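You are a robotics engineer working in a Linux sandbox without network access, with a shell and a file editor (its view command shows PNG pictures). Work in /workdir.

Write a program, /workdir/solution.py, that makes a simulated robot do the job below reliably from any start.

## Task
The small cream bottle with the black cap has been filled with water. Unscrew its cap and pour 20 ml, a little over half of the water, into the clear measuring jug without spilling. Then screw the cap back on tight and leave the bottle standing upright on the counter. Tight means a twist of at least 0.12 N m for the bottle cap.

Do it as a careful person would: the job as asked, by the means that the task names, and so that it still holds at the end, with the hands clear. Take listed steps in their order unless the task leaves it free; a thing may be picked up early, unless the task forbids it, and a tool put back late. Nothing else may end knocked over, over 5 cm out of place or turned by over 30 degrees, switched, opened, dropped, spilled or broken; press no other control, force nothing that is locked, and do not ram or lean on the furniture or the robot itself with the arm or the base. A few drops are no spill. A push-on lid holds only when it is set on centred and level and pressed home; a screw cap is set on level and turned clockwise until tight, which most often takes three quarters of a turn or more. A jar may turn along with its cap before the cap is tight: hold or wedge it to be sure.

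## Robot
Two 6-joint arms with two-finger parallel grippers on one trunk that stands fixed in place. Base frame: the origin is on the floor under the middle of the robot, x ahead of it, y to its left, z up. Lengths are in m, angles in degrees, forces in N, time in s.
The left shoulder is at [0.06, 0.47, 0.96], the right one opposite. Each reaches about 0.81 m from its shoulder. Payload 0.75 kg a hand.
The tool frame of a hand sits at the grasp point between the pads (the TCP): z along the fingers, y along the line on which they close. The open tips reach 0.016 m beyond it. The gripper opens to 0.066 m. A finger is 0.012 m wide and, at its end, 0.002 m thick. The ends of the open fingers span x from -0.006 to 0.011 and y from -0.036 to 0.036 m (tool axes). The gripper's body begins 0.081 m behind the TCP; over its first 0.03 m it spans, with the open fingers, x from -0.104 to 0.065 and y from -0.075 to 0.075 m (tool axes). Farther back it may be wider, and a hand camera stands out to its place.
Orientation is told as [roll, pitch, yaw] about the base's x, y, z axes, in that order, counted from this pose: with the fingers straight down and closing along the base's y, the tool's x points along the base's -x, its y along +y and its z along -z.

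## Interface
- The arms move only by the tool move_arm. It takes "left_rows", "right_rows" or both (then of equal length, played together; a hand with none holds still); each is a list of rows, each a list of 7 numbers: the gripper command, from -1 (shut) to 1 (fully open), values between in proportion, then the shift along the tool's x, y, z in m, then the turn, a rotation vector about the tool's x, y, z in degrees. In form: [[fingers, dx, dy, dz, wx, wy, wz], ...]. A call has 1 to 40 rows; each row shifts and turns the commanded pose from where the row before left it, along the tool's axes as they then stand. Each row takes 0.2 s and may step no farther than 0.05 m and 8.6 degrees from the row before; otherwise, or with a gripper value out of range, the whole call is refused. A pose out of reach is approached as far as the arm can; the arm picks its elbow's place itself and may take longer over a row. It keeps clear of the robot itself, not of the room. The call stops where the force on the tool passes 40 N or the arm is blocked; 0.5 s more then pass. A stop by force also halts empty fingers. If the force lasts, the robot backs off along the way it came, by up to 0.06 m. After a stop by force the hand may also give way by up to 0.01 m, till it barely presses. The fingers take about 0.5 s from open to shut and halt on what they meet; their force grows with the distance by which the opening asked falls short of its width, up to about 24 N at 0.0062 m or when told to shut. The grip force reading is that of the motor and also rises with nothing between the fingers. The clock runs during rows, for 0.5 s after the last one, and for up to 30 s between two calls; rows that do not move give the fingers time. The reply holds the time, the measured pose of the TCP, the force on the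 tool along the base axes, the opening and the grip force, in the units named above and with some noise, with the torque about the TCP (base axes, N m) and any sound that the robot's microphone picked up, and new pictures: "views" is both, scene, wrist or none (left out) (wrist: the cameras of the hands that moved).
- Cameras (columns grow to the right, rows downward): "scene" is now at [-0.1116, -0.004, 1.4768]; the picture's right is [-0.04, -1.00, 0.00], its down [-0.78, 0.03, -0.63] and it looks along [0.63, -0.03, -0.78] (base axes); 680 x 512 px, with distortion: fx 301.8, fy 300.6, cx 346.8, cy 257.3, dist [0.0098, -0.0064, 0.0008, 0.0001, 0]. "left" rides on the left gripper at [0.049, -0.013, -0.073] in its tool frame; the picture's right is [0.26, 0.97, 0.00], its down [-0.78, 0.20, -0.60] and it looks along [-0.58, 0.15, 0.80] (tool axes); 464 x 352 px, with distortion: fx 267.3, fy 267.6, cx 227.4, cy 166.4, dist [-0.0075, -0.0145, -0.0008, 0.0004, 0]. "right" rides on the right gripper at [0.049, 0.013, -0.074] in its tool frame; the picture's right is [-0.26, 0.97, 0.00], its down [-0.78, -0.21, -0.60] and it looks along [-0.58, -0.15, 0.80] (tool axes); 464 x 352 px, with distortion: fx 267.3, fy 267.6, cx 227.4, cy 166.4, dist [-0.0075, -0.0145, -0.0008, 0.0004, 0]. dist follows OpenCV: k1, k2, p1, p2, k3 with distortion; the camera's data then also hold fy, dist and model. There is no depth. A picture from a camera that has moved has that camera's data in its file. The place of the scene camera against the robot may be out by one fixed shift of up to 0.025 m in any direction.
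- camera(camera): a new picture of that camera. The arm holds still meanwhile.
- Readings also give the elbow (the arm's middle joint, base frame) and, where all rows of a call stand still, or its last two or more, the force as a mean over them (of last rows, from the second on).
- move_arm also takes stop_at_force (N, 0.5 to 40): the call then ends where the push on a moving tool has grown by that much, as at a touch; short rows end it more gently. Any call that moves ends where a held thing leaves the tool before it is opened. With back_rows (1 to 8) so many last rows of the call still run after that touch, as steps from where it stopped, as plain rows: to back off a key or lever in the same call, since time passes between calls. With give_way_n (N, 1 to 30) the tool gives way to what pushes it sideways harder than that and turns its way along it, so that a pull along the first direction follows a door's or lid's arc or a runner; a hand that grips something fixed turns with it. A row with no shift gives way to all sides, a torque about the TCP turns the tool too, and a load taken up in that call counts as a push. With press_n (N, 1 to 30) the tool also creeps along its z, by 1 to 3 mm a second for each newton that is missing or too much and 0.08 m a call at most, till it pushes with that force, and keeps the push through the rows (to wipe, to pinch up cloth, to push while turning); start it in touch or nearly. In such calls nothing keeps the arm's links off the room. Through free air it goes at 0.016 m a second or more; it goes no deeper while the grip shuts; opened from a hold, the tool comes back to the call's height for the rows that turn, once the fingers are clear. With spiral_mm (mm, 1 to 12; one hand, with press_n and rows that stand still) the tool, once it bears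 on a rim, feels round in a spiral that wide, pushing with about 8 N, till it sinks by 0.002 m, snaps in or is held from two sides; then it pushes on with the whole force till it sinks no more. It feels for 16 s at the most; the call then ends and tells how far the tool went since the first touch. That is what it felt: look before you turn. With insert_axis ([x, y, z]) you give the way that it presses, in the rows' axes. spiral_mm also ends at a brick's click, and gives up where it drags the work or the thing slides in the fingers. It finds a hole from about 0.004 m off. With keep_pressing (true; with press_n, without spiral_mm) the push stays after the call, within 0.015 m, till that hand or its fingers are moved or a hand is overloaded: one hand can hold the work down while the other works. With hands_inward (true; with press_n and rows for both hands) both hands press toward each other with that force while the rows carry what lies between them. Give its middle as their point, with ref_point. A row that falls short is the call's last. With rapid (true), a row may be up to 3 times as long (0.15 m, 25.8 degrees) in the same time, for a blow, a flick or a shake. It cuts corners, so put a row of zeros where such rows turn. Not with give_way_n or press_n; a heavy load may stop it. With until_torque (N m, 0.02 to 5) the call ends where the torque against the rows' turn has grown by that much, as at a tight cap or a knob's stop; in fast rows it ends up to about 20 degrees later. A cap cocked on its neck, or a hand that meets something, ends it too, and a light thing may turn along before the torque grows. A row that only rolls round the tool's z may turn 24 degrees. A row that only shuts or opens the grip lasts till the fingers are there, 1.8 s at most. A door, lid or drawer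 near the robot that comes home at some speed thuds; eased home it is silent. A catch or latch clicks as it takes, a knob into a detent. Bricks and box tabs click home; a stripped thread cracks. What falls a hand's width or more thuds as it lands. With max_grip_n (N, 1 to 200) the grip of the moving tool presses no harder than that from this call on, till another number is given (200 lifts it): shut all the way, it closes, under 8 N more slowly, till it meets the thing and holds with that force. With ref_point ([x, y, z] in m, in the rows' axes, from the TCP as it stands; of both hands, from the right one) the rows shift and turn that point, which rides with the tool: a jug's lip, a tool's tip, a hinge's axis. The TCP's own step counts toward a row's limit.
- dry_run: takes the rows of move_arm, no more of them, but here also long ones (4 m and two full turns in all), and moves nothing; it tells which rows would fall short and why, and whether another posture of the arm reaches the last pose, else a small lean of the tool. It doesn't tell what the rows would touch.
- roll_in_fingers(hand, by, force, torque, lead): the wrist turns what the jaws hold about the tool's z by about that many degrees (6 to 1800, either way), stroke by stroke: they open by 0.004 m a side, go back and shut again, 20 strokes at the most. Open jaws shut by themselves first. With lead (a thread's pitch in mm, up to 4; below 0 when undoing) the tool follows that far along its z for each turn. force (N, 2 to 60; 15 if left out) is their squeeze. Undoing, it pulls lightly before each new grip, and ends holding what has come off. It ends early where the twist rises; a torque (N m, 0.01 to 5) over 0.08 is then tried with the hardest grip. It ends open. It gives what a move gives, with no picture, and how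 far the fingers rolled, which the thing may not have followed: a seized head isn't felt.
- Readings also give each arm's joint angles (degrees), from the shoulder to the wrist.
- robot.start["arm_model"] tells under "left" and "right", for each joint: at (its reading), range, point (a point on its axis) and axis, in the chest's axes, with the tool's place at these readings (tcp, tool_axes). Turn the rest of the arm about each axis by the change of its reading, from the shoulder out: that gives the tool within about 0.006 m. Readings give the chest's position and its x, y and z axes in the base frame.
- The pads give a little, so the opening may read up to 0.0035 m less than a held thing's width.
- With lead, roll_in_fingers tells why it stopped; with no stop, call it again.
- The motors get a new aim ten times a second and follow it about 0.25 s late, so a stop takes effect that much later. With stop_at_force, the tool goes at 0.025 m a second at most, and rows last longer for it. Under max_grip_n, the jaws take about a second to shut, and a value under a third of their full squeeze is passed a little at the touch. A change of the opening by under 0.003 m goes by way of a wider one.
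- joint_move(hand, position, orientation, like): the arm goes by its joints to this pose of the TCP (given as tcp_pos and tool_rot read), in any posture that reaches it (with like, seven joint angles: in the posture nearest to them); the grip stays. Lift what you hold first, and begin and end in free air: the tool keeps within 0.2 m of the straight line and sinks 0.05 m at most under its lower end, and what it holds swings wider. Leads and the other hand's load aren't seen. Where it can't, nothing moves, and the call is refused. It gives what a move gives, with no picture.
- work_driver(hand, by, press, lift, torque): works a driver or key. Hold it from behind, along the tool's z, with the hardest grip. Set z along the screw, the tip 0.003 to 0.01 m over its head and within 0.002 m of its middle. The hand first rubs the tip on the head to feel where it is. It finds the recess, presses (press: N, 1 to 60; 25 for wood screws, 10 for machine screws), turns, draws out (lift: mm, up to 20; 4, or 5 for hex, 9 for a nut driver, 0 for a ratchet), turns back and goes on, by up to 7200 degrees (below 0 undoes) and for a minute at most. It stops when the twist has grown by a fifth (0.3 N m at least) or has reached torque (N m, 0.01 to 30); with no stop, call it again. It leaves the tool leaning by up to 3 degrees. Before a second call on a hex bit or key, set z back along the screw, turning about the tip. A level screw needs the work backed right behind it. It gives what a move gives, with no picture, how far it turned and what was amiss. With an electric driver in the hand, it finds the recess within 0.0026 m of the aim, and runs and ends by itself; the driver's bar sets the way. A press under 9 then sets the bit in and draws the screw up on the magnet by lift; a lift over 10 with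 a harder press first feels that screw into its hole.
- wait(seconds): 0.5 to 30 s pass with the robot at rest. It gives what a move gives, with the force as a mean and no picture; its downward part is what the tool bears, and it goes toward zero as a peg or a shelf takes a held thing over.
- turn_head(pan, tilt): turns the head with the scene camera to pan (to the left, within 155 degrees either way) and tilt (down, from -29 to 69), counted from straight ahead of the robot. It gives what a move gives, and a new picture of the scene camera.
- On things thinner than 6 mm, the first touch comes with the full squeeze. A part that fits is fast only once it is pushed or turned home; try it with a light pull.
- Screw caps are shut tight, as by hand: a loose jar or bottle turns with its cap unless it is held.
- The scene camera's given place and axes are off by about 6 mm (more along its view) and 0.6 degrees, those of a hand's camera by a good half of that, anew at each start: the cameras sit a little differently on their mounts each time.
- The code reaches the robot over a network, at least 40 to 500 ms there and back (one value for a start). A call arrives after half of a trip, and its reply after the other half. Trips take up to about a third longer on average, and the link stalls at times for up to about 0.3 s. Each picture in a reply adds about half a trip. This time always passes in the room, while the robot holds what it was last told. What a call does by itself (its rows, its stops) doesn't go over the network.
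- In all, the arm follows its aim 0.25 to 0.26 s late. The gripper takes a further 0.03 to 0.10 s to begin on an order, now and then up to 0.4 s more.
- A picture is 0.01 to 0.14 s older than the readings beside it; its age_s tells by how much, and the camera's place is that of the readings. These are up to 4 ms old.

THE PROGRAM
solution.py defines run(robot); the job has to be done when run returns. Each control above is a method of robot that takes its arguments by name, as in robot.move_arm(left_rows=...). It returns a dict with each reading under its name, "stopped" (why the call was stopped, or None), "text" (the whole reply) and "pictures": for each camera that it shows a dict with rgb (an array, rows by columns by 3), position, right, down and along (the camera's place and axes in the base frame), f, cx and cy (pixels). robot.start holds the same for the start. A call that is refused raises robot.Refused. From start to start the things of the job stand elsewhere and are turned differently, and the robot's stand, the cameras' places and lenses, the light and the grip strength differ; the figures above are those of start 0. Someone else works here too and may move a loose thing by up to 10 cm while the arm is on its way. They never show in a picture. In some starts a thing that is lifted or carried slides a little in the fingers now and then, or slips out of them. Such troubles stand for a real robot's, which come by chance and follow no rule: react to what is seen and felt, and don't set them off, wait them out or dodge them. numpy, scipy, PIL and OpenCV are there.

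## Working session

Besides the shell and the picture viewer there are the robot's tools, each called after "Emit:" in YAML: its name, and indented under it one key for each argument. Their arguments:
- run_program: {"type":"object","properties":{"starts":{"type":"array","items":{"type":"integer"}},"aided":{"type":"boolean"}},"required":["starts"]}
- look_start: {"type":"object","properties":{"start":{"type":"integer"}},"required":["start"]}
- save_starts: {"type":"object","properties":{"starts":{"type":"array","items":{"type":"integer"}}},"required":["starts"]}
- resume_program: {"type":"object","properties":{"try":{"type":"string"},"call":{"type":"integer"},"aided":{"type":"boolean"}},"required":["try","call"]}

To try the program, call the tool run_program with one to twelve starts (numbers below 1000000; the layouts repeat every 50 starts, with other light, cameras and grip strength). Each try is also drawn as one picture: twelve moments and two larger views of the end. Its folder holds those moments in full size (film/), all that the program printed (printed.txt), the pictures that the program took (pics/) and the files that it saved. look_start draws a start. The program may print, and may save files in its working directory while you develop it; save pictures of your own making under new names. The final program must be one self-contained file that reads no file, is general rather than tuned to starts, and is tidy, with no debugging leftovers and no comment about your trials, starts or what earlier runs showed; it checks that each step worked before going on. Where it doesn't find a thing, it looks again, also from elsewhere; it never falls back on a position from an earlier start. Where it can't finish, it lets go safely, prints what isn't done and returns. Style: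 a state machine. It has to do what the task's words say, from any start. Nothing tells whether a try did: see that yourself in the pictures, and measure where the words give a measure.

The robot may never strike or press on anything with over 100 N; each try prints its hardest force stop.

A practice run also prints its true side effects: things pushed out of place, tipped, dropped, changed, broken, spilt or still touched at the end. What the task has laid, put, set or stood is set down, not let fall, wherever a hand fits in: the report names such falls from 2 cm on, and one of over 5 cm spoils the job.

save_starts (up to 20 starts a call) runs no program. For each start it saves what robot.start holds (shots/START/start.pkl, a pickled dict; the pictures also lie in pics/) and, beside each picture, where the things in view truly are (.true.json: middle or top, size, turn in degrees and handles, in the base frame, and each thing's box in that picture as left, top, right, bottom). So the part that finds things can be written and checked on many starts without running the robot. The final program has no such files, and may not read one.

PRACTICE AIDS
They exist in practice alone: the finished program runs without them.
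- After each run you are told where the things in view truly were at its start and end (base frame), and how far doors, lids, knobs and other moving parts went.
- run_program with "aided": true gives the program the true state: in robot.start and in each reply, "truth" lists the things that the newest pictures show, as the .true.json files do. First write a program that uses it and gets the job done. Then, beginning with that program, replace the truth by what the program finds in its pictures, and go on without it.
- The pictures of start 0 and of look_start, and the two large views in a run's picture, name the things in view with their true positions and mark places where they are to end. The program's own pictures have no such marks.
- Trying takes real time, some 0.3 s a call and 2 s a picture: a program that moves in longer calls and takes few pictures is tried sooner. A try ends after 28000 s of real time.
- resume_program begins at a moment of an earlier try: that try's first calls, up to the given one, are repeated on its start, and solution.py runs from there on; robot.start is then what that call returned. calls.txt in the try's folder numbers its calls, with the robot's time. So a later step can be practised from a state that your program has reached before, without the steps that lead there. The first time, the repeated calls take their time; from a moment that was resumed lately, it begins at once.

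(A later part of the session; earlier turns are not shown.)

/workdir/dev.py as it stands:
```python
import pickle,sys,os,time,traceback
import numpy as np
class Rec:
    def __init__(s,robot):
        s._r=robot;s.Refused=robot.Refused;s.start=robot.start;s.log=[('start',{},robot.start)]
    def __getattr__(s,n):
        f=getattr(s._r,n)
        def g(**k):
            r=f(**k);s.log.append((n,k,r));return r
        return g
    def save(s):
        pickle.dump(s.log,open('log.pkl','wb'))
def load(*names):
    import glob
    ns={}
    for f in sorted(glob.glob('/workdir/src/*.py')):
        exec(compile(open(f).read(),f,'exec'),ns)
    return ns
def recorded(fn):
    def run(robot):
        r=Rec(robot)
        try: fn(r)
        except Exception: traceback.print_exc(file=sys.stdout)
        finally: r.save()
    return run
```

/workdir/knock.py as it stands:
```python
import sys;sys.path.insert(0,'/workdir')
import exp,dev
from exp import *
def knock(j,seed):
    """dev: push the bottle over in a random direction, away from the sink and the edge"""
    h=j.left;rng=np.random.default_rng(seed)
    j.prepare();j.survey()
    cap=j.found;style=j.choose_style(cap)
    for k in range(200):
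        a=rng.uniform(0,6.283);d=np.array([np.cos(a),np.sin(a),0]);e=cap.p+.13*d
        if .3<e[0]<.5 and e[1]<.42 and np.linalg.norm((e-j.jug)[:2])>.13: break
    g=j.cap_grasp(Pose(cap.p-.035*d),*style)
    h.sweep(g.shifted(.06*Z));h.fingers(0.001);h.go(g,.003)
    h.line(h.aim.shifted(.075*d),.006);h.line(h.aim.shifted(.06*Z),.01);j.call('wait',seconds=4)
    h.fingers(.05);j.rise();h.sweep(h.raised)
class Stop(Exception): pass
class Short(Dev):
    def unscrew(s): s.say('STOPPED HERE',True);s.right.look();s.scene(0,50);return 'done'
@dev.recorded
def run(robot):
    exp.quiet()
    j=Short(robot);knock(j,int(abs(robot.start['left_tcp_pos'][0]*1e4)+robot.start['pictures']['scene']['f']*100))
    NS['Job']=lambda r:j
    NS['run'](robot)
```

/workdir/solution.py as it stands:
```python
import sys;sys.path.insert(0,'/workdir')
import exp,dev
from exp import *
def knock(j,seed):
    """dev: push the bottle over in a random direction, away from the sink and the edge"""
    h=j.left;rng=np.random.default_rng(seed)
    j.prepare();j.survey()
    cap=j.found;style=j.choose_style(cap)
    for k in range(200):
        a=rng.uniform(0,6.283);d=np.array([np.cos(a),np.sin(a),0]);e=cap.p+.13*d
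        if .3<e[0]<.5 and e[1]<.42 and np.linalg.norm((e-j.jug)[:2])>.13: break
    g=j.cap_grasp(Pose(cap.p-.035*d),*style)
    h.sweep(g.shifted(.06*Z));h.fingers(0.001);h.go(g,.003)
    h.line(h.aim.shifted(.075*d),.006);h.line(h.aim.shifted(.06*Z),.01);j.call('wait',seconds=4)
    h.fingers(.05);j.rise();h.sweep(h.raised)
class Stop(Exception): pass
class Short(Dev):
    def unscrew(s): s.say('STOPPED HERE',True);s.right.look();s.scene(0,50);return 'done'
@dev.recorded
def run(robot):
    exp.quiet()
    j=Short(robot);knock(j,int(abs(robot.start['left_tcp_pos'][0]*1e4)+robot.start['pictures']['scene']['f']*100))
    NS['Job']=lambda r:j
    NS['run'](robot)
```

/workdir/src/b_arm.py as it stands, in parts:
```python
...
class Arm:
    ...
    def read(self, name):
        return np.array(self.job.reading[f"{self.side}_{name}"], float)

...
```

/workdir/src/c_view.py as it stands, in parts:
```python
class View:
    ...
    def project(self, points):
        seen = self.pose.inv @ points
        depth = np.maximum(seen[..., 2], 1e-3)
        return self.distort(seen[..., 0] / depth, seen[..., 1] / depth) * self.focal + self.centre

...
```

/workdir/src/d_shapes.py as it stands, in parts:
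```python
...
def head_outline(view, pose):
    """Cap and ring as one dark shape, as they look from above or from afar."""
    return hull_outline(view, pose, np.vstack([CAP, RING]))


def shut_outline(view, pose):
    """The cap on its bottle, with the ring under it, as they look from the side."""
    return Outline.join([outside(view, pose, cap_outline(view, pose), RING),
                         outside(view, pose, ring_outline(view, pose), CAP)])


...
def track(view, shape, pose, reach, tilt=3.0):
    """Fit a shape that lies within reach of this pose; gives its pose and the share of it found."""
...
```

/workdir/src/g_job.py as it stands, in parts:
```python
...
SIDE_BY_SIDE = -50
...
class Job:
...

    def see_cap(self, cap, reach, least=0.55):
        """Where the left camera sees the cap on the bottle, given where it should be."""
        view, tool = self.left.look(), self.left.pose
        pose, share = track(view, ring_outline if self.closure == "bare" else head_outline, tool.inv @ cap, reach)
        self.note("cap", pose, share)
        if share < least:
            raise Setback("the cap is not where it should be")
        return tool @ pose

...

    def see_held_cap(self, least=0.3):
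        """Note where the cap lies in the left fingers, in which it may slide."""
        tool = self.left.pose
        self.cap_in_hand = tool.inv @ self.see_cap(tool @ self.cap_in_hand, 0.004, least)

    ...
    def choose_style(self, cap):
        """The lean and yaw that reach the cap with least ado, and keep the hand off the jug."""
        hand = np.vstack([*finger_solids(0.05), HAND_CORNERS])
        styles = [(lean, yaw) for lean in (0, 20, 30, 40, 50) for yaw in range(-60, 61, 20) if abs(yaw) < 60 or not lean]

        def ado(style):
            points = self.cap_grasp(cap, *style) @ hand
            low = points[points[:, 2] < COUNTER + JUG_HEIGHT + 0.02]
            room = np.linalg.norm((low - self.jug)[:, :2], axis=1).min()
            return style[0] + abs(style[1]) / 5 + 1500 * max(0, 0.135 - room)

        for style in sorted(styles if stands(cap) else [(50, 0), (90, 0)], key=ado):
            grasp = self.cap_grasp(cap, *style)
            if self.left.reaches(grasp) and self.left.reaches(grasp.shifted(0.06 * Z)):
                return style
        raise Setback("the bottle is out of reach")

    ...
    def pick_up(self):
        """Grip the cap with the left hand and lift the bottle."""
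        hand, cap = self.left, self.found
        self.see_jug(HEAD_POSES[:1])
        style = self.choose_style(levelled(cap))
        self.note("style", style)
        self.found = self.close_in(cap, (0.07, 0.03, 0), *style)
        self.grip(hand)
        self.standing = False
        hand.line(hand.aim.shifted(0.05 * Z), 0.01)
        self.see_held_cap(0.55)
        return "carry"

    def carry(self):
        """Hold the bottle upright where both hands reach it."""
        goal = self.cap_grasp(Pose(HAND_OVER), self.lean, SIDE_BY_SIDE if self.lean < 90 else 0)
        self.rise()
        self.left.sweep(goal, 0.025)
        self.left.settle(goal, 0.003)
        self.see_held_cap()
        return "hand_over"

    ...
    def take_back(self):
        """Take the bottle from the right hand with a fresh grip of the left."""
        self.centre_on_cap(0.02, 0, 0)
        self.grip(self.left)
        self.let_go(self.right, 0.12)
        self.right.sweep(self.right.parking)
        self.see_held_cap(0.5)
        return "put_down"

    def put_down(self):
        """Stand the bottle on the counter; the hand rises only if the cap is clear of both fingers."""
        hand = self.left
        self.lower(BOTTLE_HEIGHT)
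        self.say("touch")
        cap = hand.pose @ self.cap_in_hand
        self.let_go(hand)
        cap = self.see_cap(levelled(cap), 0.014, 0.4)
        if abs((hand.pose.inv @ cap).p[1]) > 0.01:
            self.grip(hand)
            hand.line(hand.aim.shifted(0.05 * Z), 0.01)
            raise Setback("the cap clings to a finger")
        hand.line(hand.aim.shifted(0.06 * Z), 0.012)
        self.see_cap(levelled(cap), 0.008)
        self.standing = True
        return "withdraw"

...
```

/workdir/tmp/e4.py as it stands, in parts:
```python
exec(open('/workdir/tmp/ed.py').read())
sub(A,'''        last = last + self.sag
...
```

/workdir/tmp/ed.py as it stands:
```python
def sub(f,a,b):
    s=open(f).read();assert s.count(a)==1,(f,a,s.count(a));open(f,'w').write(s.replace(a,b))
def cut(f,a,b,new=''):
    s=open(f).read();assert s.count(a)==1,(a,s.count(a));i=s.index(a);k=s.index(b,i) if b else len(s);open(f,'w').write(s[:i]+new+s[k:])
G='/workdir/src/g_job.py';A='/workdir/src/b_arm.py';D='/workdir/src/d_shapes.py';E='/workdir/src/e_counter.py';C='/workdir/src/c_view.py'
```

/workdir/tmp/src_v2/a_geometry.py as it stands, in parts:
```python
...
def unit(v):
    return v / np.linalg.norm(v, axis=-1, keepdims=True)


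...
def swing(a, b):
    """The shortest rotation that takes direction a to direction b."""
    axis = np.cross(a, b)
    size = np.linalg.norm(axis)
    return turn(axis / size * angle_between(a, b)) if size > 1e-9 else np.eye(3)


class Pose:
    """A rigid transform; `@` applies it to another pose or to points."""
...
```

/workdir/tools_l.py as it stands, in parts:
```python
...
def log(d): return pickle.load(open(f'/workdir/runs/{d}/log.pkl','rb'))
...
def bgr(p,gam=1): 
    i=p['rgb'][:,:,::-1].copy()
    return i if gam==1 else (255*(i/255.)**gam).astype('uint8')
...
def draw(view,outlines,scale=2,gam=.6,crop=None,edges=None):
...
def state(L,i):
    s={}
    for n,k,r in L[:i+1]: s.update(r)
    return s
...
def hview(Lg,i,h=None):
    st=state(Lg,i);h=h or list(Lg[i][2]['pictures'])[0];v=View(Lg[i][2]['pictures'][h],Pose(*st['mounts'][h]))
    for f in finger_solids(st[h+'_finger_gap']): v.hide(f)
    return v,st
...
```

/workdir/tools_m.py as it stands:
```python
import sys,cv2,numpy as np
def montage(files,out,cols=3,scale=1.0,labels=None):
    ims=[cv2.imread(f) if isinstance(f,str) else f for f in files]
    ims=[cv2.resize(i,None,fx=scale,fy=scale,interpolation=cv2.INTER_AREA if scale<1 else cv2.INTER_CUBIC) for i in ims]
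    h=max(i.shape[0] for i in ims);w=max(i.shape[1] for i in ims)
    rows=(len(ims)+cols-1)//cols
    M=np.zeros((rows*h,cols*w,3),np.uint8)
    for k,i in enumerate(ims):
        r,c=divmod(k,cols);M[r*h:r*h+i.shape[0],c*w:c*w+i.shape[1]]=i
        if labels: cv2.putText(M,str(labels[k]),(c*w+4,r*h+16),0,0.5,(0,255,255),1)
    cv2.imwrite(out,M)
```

```bash
cd /workdir; cat > tmp/x.py <<'E'
from tools_l import *
import re
ims=[];lab=[]
for d in ('033_start101','033_start104','033_start108','033_start102','033_start106'):
    Lg=log(d);n=0
    for l in open(f'runs/{d}/out.txt'):
        w=l.split()
        if len(w)>2 and w[1]=='cap' and int(w[0])>30 and n<4:
            n+=1;i=int(w[0]);x=[float(a) for a in re.findall(r'-?\d+\.?\d*',l)[1:]]
            v,st=hview(Lg,i);p0=Pose(np.array(x[:3])/1000,swing(Z,unit(np.array(x[3:6]))))
            R=[track(v,s,p0,.006) for s in (head_outline,shut_outline)]
            print(d[-3:],i,*[f'{p.p*1000} {s:.2f}' for p,s in R])
            u=v.project(p0@[0,0,-.01]);ims.append(draw(v,[(head_outline(v,R[0][0]),R[0][0]),(shut_outline(v,R[1][0]),R[1][0])],3,.6,(u[0]-50,u[1]-50,100,100)));lab.append(f'{d[-3:]} {i}')
montage(ims,'tmp/a.png',4,1,lab)
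E
./py tmp/x.py
```

```text
101 37 [-6.158  2.876 74.67 ] 0.58 [-6.001  2.813 73.601] 0.56
101 42 [-4.872 -2.311 36.934] 0.53 [-5.351 -2.175 37.476] 0.49
101 59 [-7.668  2.589 74.728] 0.64 [-7.061  2.444 72.707] 0.61
101 63 [-4.87   0.058 35.461] 0.54 [-4.922  0.084 35.403] 0.48
104 37 [-10.601   7.289  77.567] 0.69 [-10.822   7.493  78.335] 0.62
104 41 [-9.102 -2.967 37.615] 0.62 [-9.471 -2.797 38.573] 0.55
104 47 [-5.758 -1.962  5.098] 0.57 [-5.869 -1.989  5.19 ] 0.57
104 50 [-10.695   1.123   9.928] 0.92 [-10.695   1.202   9.841] 0.82
108 37 [-10.323  -0.271  71.93 ] 0.88 [-10.501  -0.19   72.414] 0.72
108 41 [-8.732 -1.461 36.252] 0.79 [-8.937 -1.405 36.719] 0.65
108 50 [-7.975 -0.866  8.127] 0.63 [-7.943 -0.891  8.054] 0.59
108 53 [-11.857   1.41   11.626] 0.83 [-11.807   1.273  11.518] 0.66
102 36 [ 4.533 -6.123 75.826] 0.92 [ 4.685 -6.231 75.491] 0.89
102 40 [-4.642  3.322 33.592] 0.90 [-4.564  3.365 33.199] 0.91
102 44 [-5.967  2.315  1.195] 0.57 [-6.031  2.344  1.413] 0.62
102 47 [-6.094 -0.066  3.549] 1.00 [-6.047 -0.09   3.414] 0.88
106 37 [-6.701  9.66  86.753] 0.80 [-6.708  9.63  86.556] 0.81
106 40 [-2.056 -1.067 34.77 ] 0.70 [-2.082 -1.153 34.556] 0.74
106 44 [-1.932 -1.767  2.713] 0.68 [-1.939 -1.802  2.616] 0.72
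106 63 [-7.352  9.376 86.421] 0.80 [-7.283  9.347 86.285] 0.82
```

View /workdir/tmp/a.png

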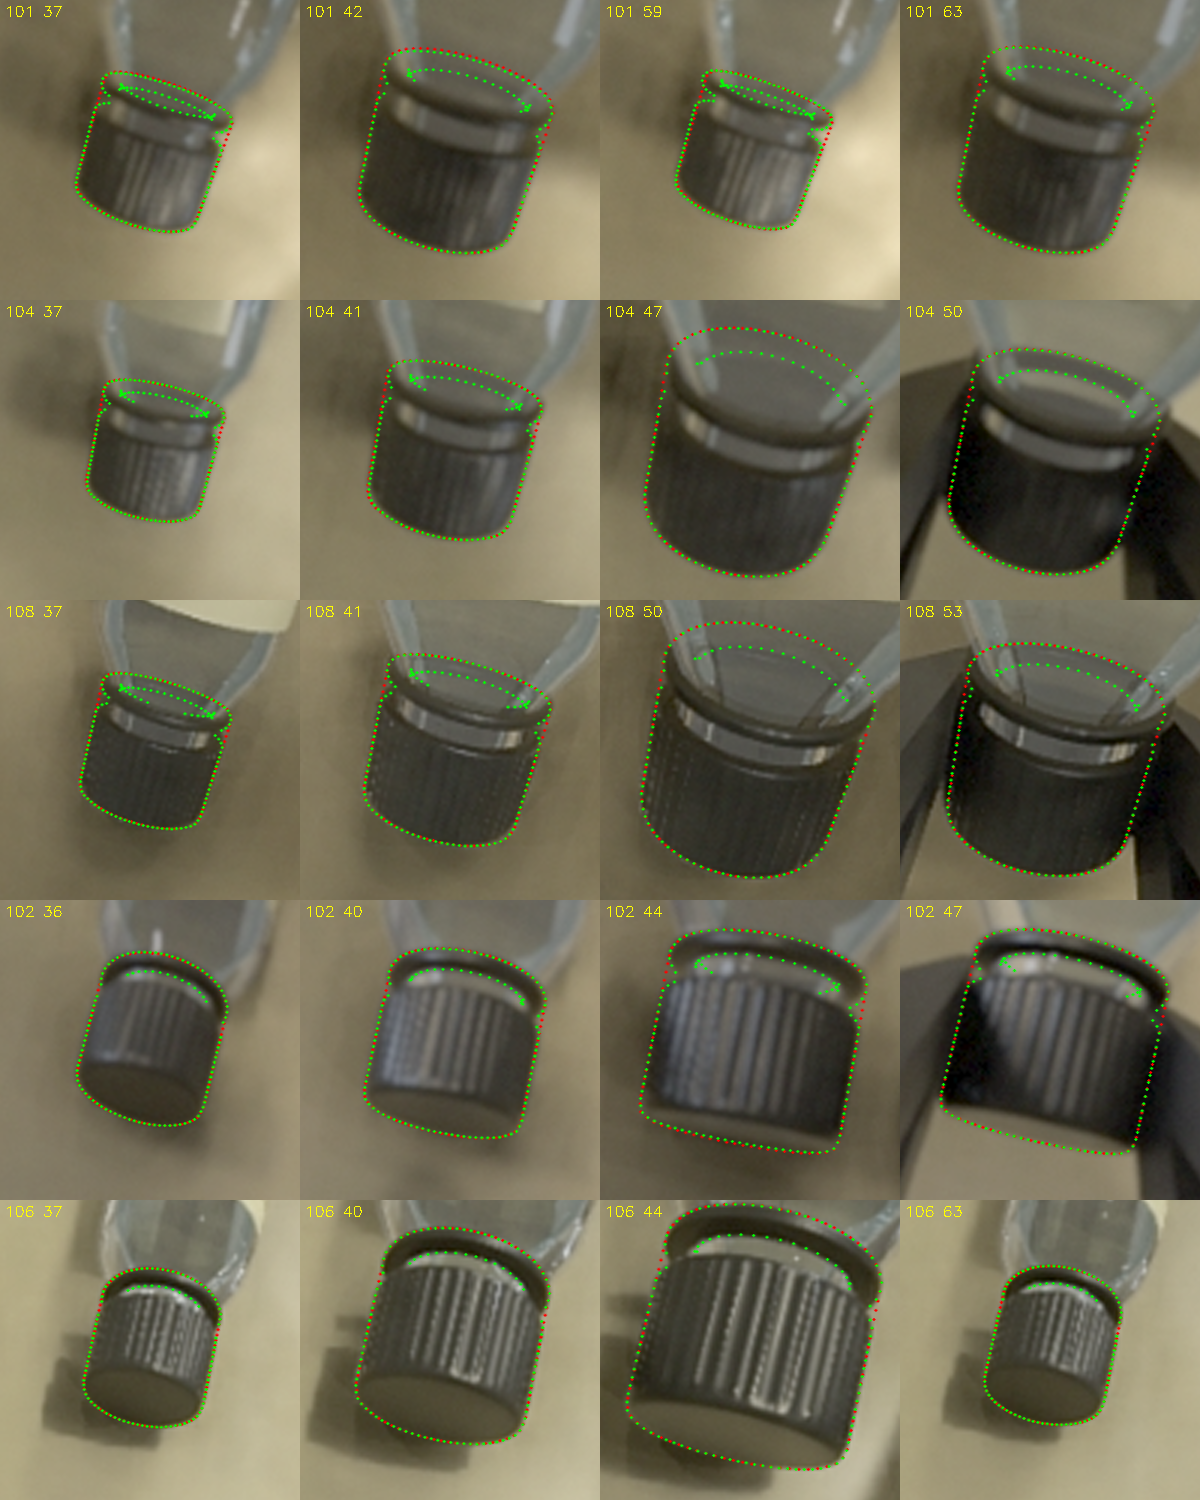

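```bash
cd /workdir; cat > tmp/e5.py <<'E'
exec(open('/workdir/tmp/ed.py').read())
sub(G,'self.lean, SIDE_BY_SIDE if self.lean < 90 else 0)','self.lean, 0 if self.lean > 20 else SIDE_BY_SIDE)')
sub(G,'[(50, 0), (90, 0)]','[(50, 0), (65, 0), (86, 0)]')
sub(G,'reach, least=0.55):','reach, least=0.42):')
sub(G,'0.004, least)','0.006, least)')
sub(G,'self.see_held_cap(0.55)','self.see_held_cap()')
sub(G,'self.see_held_cap(0.5)','self.see_held_cap()')
sub(G,'def see_held_cap(self, least=0.3)','def see_held_cap(self)')
sub(G,'0.006, least)','0.006, 0.3)')
sub(G,'0.014, 0.4)','0.014)')
E
python tmp/e5.py; cp knock.py solution.py
cat > tmp/sh.sh <<'E'
#!/bin/bash
for d in /workdir/runs/$1_*; do echo $(basename $d): $(grep -h "style\|Setback\|STOP\|Error\|Done\|Not done\| side " $d/out.txt | sed 's/.* side .* /s/; s/STOPPED HERE.*/OK/; s/the commanded.*//' | cut -c1-110 | head -${2:-16} | tr '\n' '|'); done
E
chmod +x tmp/sh.sh
```

```text
(no output)
```

Emit:
run_program:
  starts: [101,102,104,106,108]
  aided: true

```text
start 101: the program ran to its end; ended at 216 s after 133 calls; force stops 0; side effects: gel is still touched; picture: runs/034_start101/film.png
truly, at the start (base frame, m): shower gel bottle middle [0.475, 0.162, 0.845], turned -165.0 degrees; measuring jug middle [0.378, -0.26, 0.872], turned 55.0 degrees; bottle cap middle [0.475, 0.162, 0.886], turned -165.0 degrees
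truly, at the end (base frame, m): shower gel bottle middle [0.273, 0.183, 1.08], turned 152.0 degrees; measuring jug middle [0.378, -0.26, 0.872], turned 55.0 degrees; bottle cap middle [0.272, 0.184, 1.121], turned 152.0 degrees
truly, parts that move: basin stopper slides from 0 (shut) to 13 (open) mm: 13 at the start, 13 to 13 on the way, 13 at the end; top drawer slides from 0 (shut) to 380 (open) mm: 0 at the start, 0 to 0 on the way, 0 at the end

start 102: the program ran to its end; ended at 244 s after 107 calls; force stops 0; side effects: gel tipped; gel/cap is still touched; picture: runs/034_start102/film.png
truly, at the start (base frame, m): shower gel bottle middle [0.311, 0.356, 0.845], turned -132.0 degrees; measuring jug middle [0.398, -0.151, 0.872], turned 75.0 degrees; bottle cap middle [0.311, 0.356, 0.886], turned -132.0 degrees
truly, at the end (base frame, m): shower gel bottle middle [0.28, 0.317, 1.067], turned -161.0 degrees; measuring jug middle [0.398, -0.151, 0.872], turned 75.0 degrees; bottle cap middle [0.293, 0.279, 1.066], turned -161.0 degrees
truly, parts that move: top drawer slides from 0 (shut) to 380 (open) mm: 0 at the start, 0 to 0 on the way, 0 at the end; left cupboard door turns from 0 (shut) to 100 (open) degrees: 0 at the start, 0 to 0 on the way, 0 at the end

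start 104: the program ran to its end; ended at 228 s after 126 calls; force stops 0; side effects: gel is still touched; picture: runs/034_start104/film.png
truly, at the start (base frame, m): shower gel bottle middle [0.418, 0.109, 0.845], turned 123.0 degrees; measuring jug middle [0.406, -0.043, 0.872], turned 109.0 degrees; bottle cap middle [0.418, 0.109, 0.886], turned 123.0 degrees
truly, at the end (base frame, m): shower gel bottle middle [0.289, 0.186, 1.073], turned 142.0 degrees; measuring jug middle [0.406, -0.043, 0.872], turned 109.0 degrees; bottle cap middle [0.287, 0.185, 1.114], turned 142.0 degrees
truly, parts that move: left cupboard door turns from 0 (shut) to 100 (open) degrees: 0 at the start, 0 to 0 on the way, 0 at the end

start 106: the program ran to its end; ended at 376 s after 207 calls; force stops 0; side effects: gel is still touched; picture: runs/034_start106/film.png
truly, at the start (base frame, m): shower gel bottle middle [0.328, 0.206, 0.845], turned -133.0 degrees; measuring jug middle [0.414, 0.003, 0.872], turned 154.0 degrees; bottle cap middle [0.328, 0.206, 0.886], turned -133.0 degrees
truly, at the end (base frame, m): shower gel bottle middle [0.287, 0.187, 1.073], turned 149.0 degrees; measuring jug middle [0.414, 0.003, 0.872], turned 154.0 degrees; bottle cap middle [0.287, 0.189, 1.114], turned 149.0 degrees
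truly, parts that move: top drawer slides from 0 (shut) to 380 (open) mm: 0 at the start, 0 to 0 on the way, 0 at the end; left cupboard door turns from 0 (shut) to 100 (open) degrees: 0 at the start, 0 to 0 on the way, 0 at the end

start 108: the program ran to its end; ended at 329 s after 171 calls; force stops 0; side effects: gel tipped; gel/cap is still touched; picture: runs/034_start108/film.png
truly, at the start (base frame, m): shower gel bottle middle [0.358, 0.046, 0.845], turned -62.0 degrees; measuring jug middle [0.378, -0.153, 0.872], turned 144.0 degrees; bottle cap middle [0.358, 0.046, 0.886], turned -62.0 degrees
truly, at the end (base frame, m): shower gel bottle middle [0.39, 0.159, 0.848], turned -130.0 degrees; measuring jug middle [0.378, -0.153, 0.872], turned 144.0 degrees; bottle cap middle [0.42, 0.132, 0.852], turned -130.0 degrees; cleaning cloth middle [0.686, -0.245, 0.818]
truly, parts that move: towel ring turns from 0 (shut) to 100 (open) degrees: 0 at the start, 0 to 0 on the way, 0 at the end; basin stopper slides from 0 (shut) to 13 (open) mm: 13 at the start, 13 to 13 on the way, 13 at the end
```

```bash
cd /workdir; tmp/sh.sh 034
```

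```text
034_start101: 32 style (65 0)|s1|s0.8214|s0.8276|s1|s1|s0.9643|131 OK|Not done: pouring 20 ml, screwing the cap on tight, standing the bottle on the counter.|
034_start102: 36 style (50 0)|53 move_arm STOP stopped in row 8 (left hand): the held thing left the tool; |Setback in carry: the left arm was stopped: stopped in row 8 (left hand): the held thing left the tool; |65 style (50 0)|Setback in carry: a pose is out of the left arm's reach.|Setback in carry: a pose is out of the left arm's reach.|Setback in carry: a pose is out of the left arm's reach.|Setback in carry: a pose is out of the left arm's reach.|Setback in carry: a pose is out of the left arm's reach.|Setback in put_down: a pose is out of the left arm's reach.|Setback in put_down: a pose is out of the left arm's reach.|Setback in put_down: a pose is out of the left arm's reach.|Setback in put_down: a pose is out of the left arm's reach.|Not done: pouring 20 ml, screwing the cap on tight, standing the bottle on the counter.|
034_start104: 32 style (65 0)|s0.8654|s0.8947|s0.8378|s0.987|s0.973|s1|124 OK|Not done: pouring 20 ml, screwing the cap on tight, standing the bottle on the counter.|
034_start106: 32 style (50 0)|50 move_arm STOP stopped in row 9 (left hand): the held thing left the tool; |Setback in carry: the left arm was stopped: stopped in row 9 (left hand): the held thing left the tool; |62 style (50 0)|78 move_arm STOP stopped in row 1 (left hand): the held thing left the tool; |Setback in carry: the left arm was stopped: stopped in row 1 (left hand): the held thing left the tool; |90 style (50 0)|104 move_arm STOP stopped in row 10 (left hand): the held thing left the tool; |Setback in pick_up: the left arm was stopped: stopped in row 10 (left hand): the held thing left the tool; |116 style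 (50 0)|s0.9677|s1|s1|s1|s1|s1|
034_start108: 32 style (86 0)|Setback in carry: joint_move was refused: it found no way there; nothing moved.|Setback in carry: joint_move was refused: it found no way there; nothing moved.|Setback in carry: joint_move was refused: it found no way there; nothing moved.|Setback in carry: joint_move was refused: it found no way there; nothing moved.|Setback in carry: joint_move was refused: it found no way there; nothing moved.|Setback in put_down: the counter was not felt.|Setback in put_down: the counter was not felt.|Setback in put_down: the counter was not felt.|Setback in put_down: the counter was not felt.|Not done: pouring 20 ml, screwing the cap on tight, standing the bottle on the counter.|
```

```bash
cd /workdir; cat > tmp/x.py <<'E'
from tools_l import *
ims=[];lab=[]
for d,ids in (('034_start102',[*range(49,54),*range(78,84)]),('034_start106',[*range(46,51),*range(74,79),*range(101,105),*range(128,134)])):
    Lg=log(d)
    for i in ids:
        st=state(Lg,i);print(d[-3:],i,Lg[i][0],st['time'],st['left_tcp_pos'],st['left_finger_gap'],st['left_finger_force'],[(t['centre'],t.get('tilt')) for t in Lg[i][2].get('truth',[]) if 'shower gel' in t['name']],st['left_joint angles'])
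        if 'left' in Lg[i][2]['pictures']: ims.append(bgr(Lg[i][2]['pictures']['left'],.6)[:220,110:350]);lab.append(f'{d[-3:]} {i}')
montage(ims,'tmp/a.png',5,1.5,lab)
E
./py tmp/x.py
```

```text
102 49 camera 118.3 [0.3418, 0.2632, 0.8227] 0.05 0.1 [([0.331, 0.303, 0.816], 90)] [44.0, 37.7, 0.0, 90.5, -13.7, 90.0, -16.5]
102 50 move_arm 120.8 [0.3415, 0.2636, 0.8229] 0.0221 30.7 [([0.331, 0.303, 0.816], 90)] [44.0, 37.7, 0.0, 90.5, -13.7, 90.1, -16.5]
102 51 move_arm 123.9 [0.3406, 0.2649, 0.8634] 0.0221 31.6 [([0.329, 0.304, 0.857], 91)] [44.0, 33.9, 0.0, 89.0, -13.7, 96.7, -18.2]
102 52 camera 123.9 [0.3406, 0.2649, 0.8634] 0.0221 31.6 [([0.33, 0.304, 0.857], 91)] [44.0, 33.9, 0.0, 89.0, -13.7, 96.7, -18.2]
102 53 move_arm 127.7 [0.3248, 0.2765, 0.976] 0.0001 17.1 [([0.332, 0.278, 0.816], 90)] [44.4, 20.9, 0.0, 87.2, -14.7, 110.8, -21.8]
102 78 move_arm 182.4 [0.3411, 0.2365, 0.8235] 0.0224 30.5 [([0.331, 0.278, 0.816], 90)] [47.1, 40.3, 0.0, 85.3, -13.6, 93.0, -17.0]
102 79 move_arm 185.5 [0.3397, 0.2377, 0.8665] 0.0224 31.3 [([0.329, 0.279, 0.859], 91)] [47.1, 36.2, 0.0, 84.0, -13.7, 99.2, -18.5]
102 80 camera 185.5 [0.3397, 0.2377, 0.8665] 0.0224 31.3 [([0.33, 0.279, 0.859], 91)] [47.1, 36.2, 0.0, 84.0, -13.7, 99.2, -18.5]
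102 81 move_arm 190.5 [0.2943, 0.2779, 1.0682] 0.0224 30.4 [([0.281, 0.318, 1.062], 92)] [47.8, 13.4, 0.0, 80.9, -15.8, 125.4, -24.8]
102 82 wait 192.6 [0.294, 0.2778, 1.0687] 0.0224 30.9 [([0.281, 0.317, 1.062], 92)] [47.8, 13.3, 0.0, 80.7, -15.8, 125.5, -24.8]
102 83 turn_head 194.1 [0.294, 0.2777, 1.0691] 0.0224 31.3 [([0.281, 0.317, 1.063], 92)] [47.8, 13.3, 0.0, 80.7, -15.8, 125.5, -24.8]
106 46 camera 93.2 [0.4081, 0.2698, 0.8136] 0.05 0.1 [([0.374, 0.24, 0.816], 90)] [15.7, 39.2, 0.0, 89.4, 30.1, 80.5, 37.9]
106 47 move_arm 95.1 [0.408, 0.2698, 0.8137] 0.0229 28.3 [([0.374, 0.24, 0.816], 90)] [15.7, 39.2, 0.0, 89.4, 30.1, 80.5, 37.9]
106 48 move_arm 97.8 [0.4051, 0.2704, 0.8515] 0.0229 28.6 [([0.37, 0.241, 0.855], 91)] [15.7, 35.4, 0.0, 88.5, 29.7, 86.2, 41.0]
106 49 camera 97.8 [0.4051, 0.2704, 0.8515] 0.0229 28.6 [([0.37, 0.241, 0.855], 91)] [15.7, 35.4, 0.0, 88.5, 29.7, 86.2, 41.0]
106 50 move_arm 100.8 [0.4188, 0.262, 0.9837] 0.0 21.4 [([0.402, 0.258, 0.816], 90)] [15.7, 27.6, 0.0, 74.9, 32.1, 104.1, 52.7]
106 74 camera 145.6 [0.4367, 0.2855, 0.8136] 0.0495 0.0 [([0.402, 0.258, 0.816], 90)] [13.4, 43.8, 0.0, 80.5, 27.7, 86.6, 36.7]
106 75 move_arm 147.4 [0.4365, 0.2854, 0.8139] 0.0226 29.2 [([0.401, 0.259, 0.816], 90)] [13.4, 43.8, 0.0, 80.4, 27.7, 86.7, 36.7]
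106 76 move_arm 150.2 [0.4338, 0.2862, 0.8527] 0.0 23.1 [([0.402, 0.259, 0.816], 90)] [13.4, 40.2, 0.0, 79.4, 27.6, 92.3, 39.2]
106 77 camera 150.2 [0.4338, 0.2862, 0.8527] 0.0 23.1 [([0.402, 0.259, 0.816], 90)] [13.4, 40.2, 0.0, 79.4, 27.6, 92.3, 39.2]
106 78 move_arm 151.6 [0.4335, 0.2863, 0.8537] 0.0 22.5 [([0.402, 0.259, 0.816], 90)] [13.4, 40.2, 0.0, 79.3, 27.6, 92.4, 39.2]
106 101 move_arm 196.6 [0.4356, 0.2885, 0.8104] 0.05 0.0 [([0.402, 0.259, 0.816], 90)] [12.5, 43.6, 0.0, 82.0, 28.8, 85.2, 37.5]
106 102 camera 196.6 [0.4356, 0.2885, 0.8104] 0.05 0.0 [([0.402, 0.259, 0.816], 90)] [12.5, 43.6, 0.0, 82.0, 28.8, 85.2, 37.5]
106 103 move_arm 198.4 [0.4354, 0.2886, 0.8103] 0.0222 29.1 [([0.402, 0.26, 0.816], 90)] [12.5, 43.5, 0.0, 82.1, 28.8, 85.2, 37.5]
106 104 move_arm 201.2 [0.4318, 0.2892, 0.8503] 0.0 23.4 [([0.401, 0.261, 0.816], 90)] [12.5, 39.4, 0.0, 81.6, 28.8, 90.4, 40.2]
106 128 move_arm 248.3 [0.4336, 0.2919, 0.8139] 0.0498 0.0 [([0.401, 0.261, 0.816], 90)] [12.0, 42.0, 0.0, 84.0, 29.1, 84.0, 37.8]
106 129 move_arm 249.8 [0.4345, 0.2919, 0.8141] 0.0498 0.0 [([0.401, 0.261, 0.816], 90)] [12.0, 42.0, 0.0, 83.9, 29.1, 83.9, 37.8]
106 130 move_arm 251.2 [0.4353, 0.2923, 0.814] 0.0498 0.1 [([0.401, 0.261, 0.816], 90)] [11.9, 42.0, 0.0, 83.9, 29.0, 83.7, 37.6]
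106 131 camera 251.2 [0.4353, 0.2923, 0.814] 0.0498 0.1 [([0.401, 0.261, 0.816], 90)] [11.9, 42.0, 0.0, 83.9, 29.0, 83.7, 37.6]
106 132 move_arm 253.0 [0.4356, 0.2923, 0.8141] 0.0224 28.9 [([0.401, 0.261, 0.816], 90)] [11.9, 42.0, 0.0, 83.8, 29.0, 83.7, 37.6]
106 133 move_arm 255.7 [0.4324, 0.2928, 0.8533] 0.0224 29.4 [([0.398, 0.263, 0.856], 91)] [11.9, 38.0, 0.0, 83.1, 28.9, 89.1, 40.4]
```

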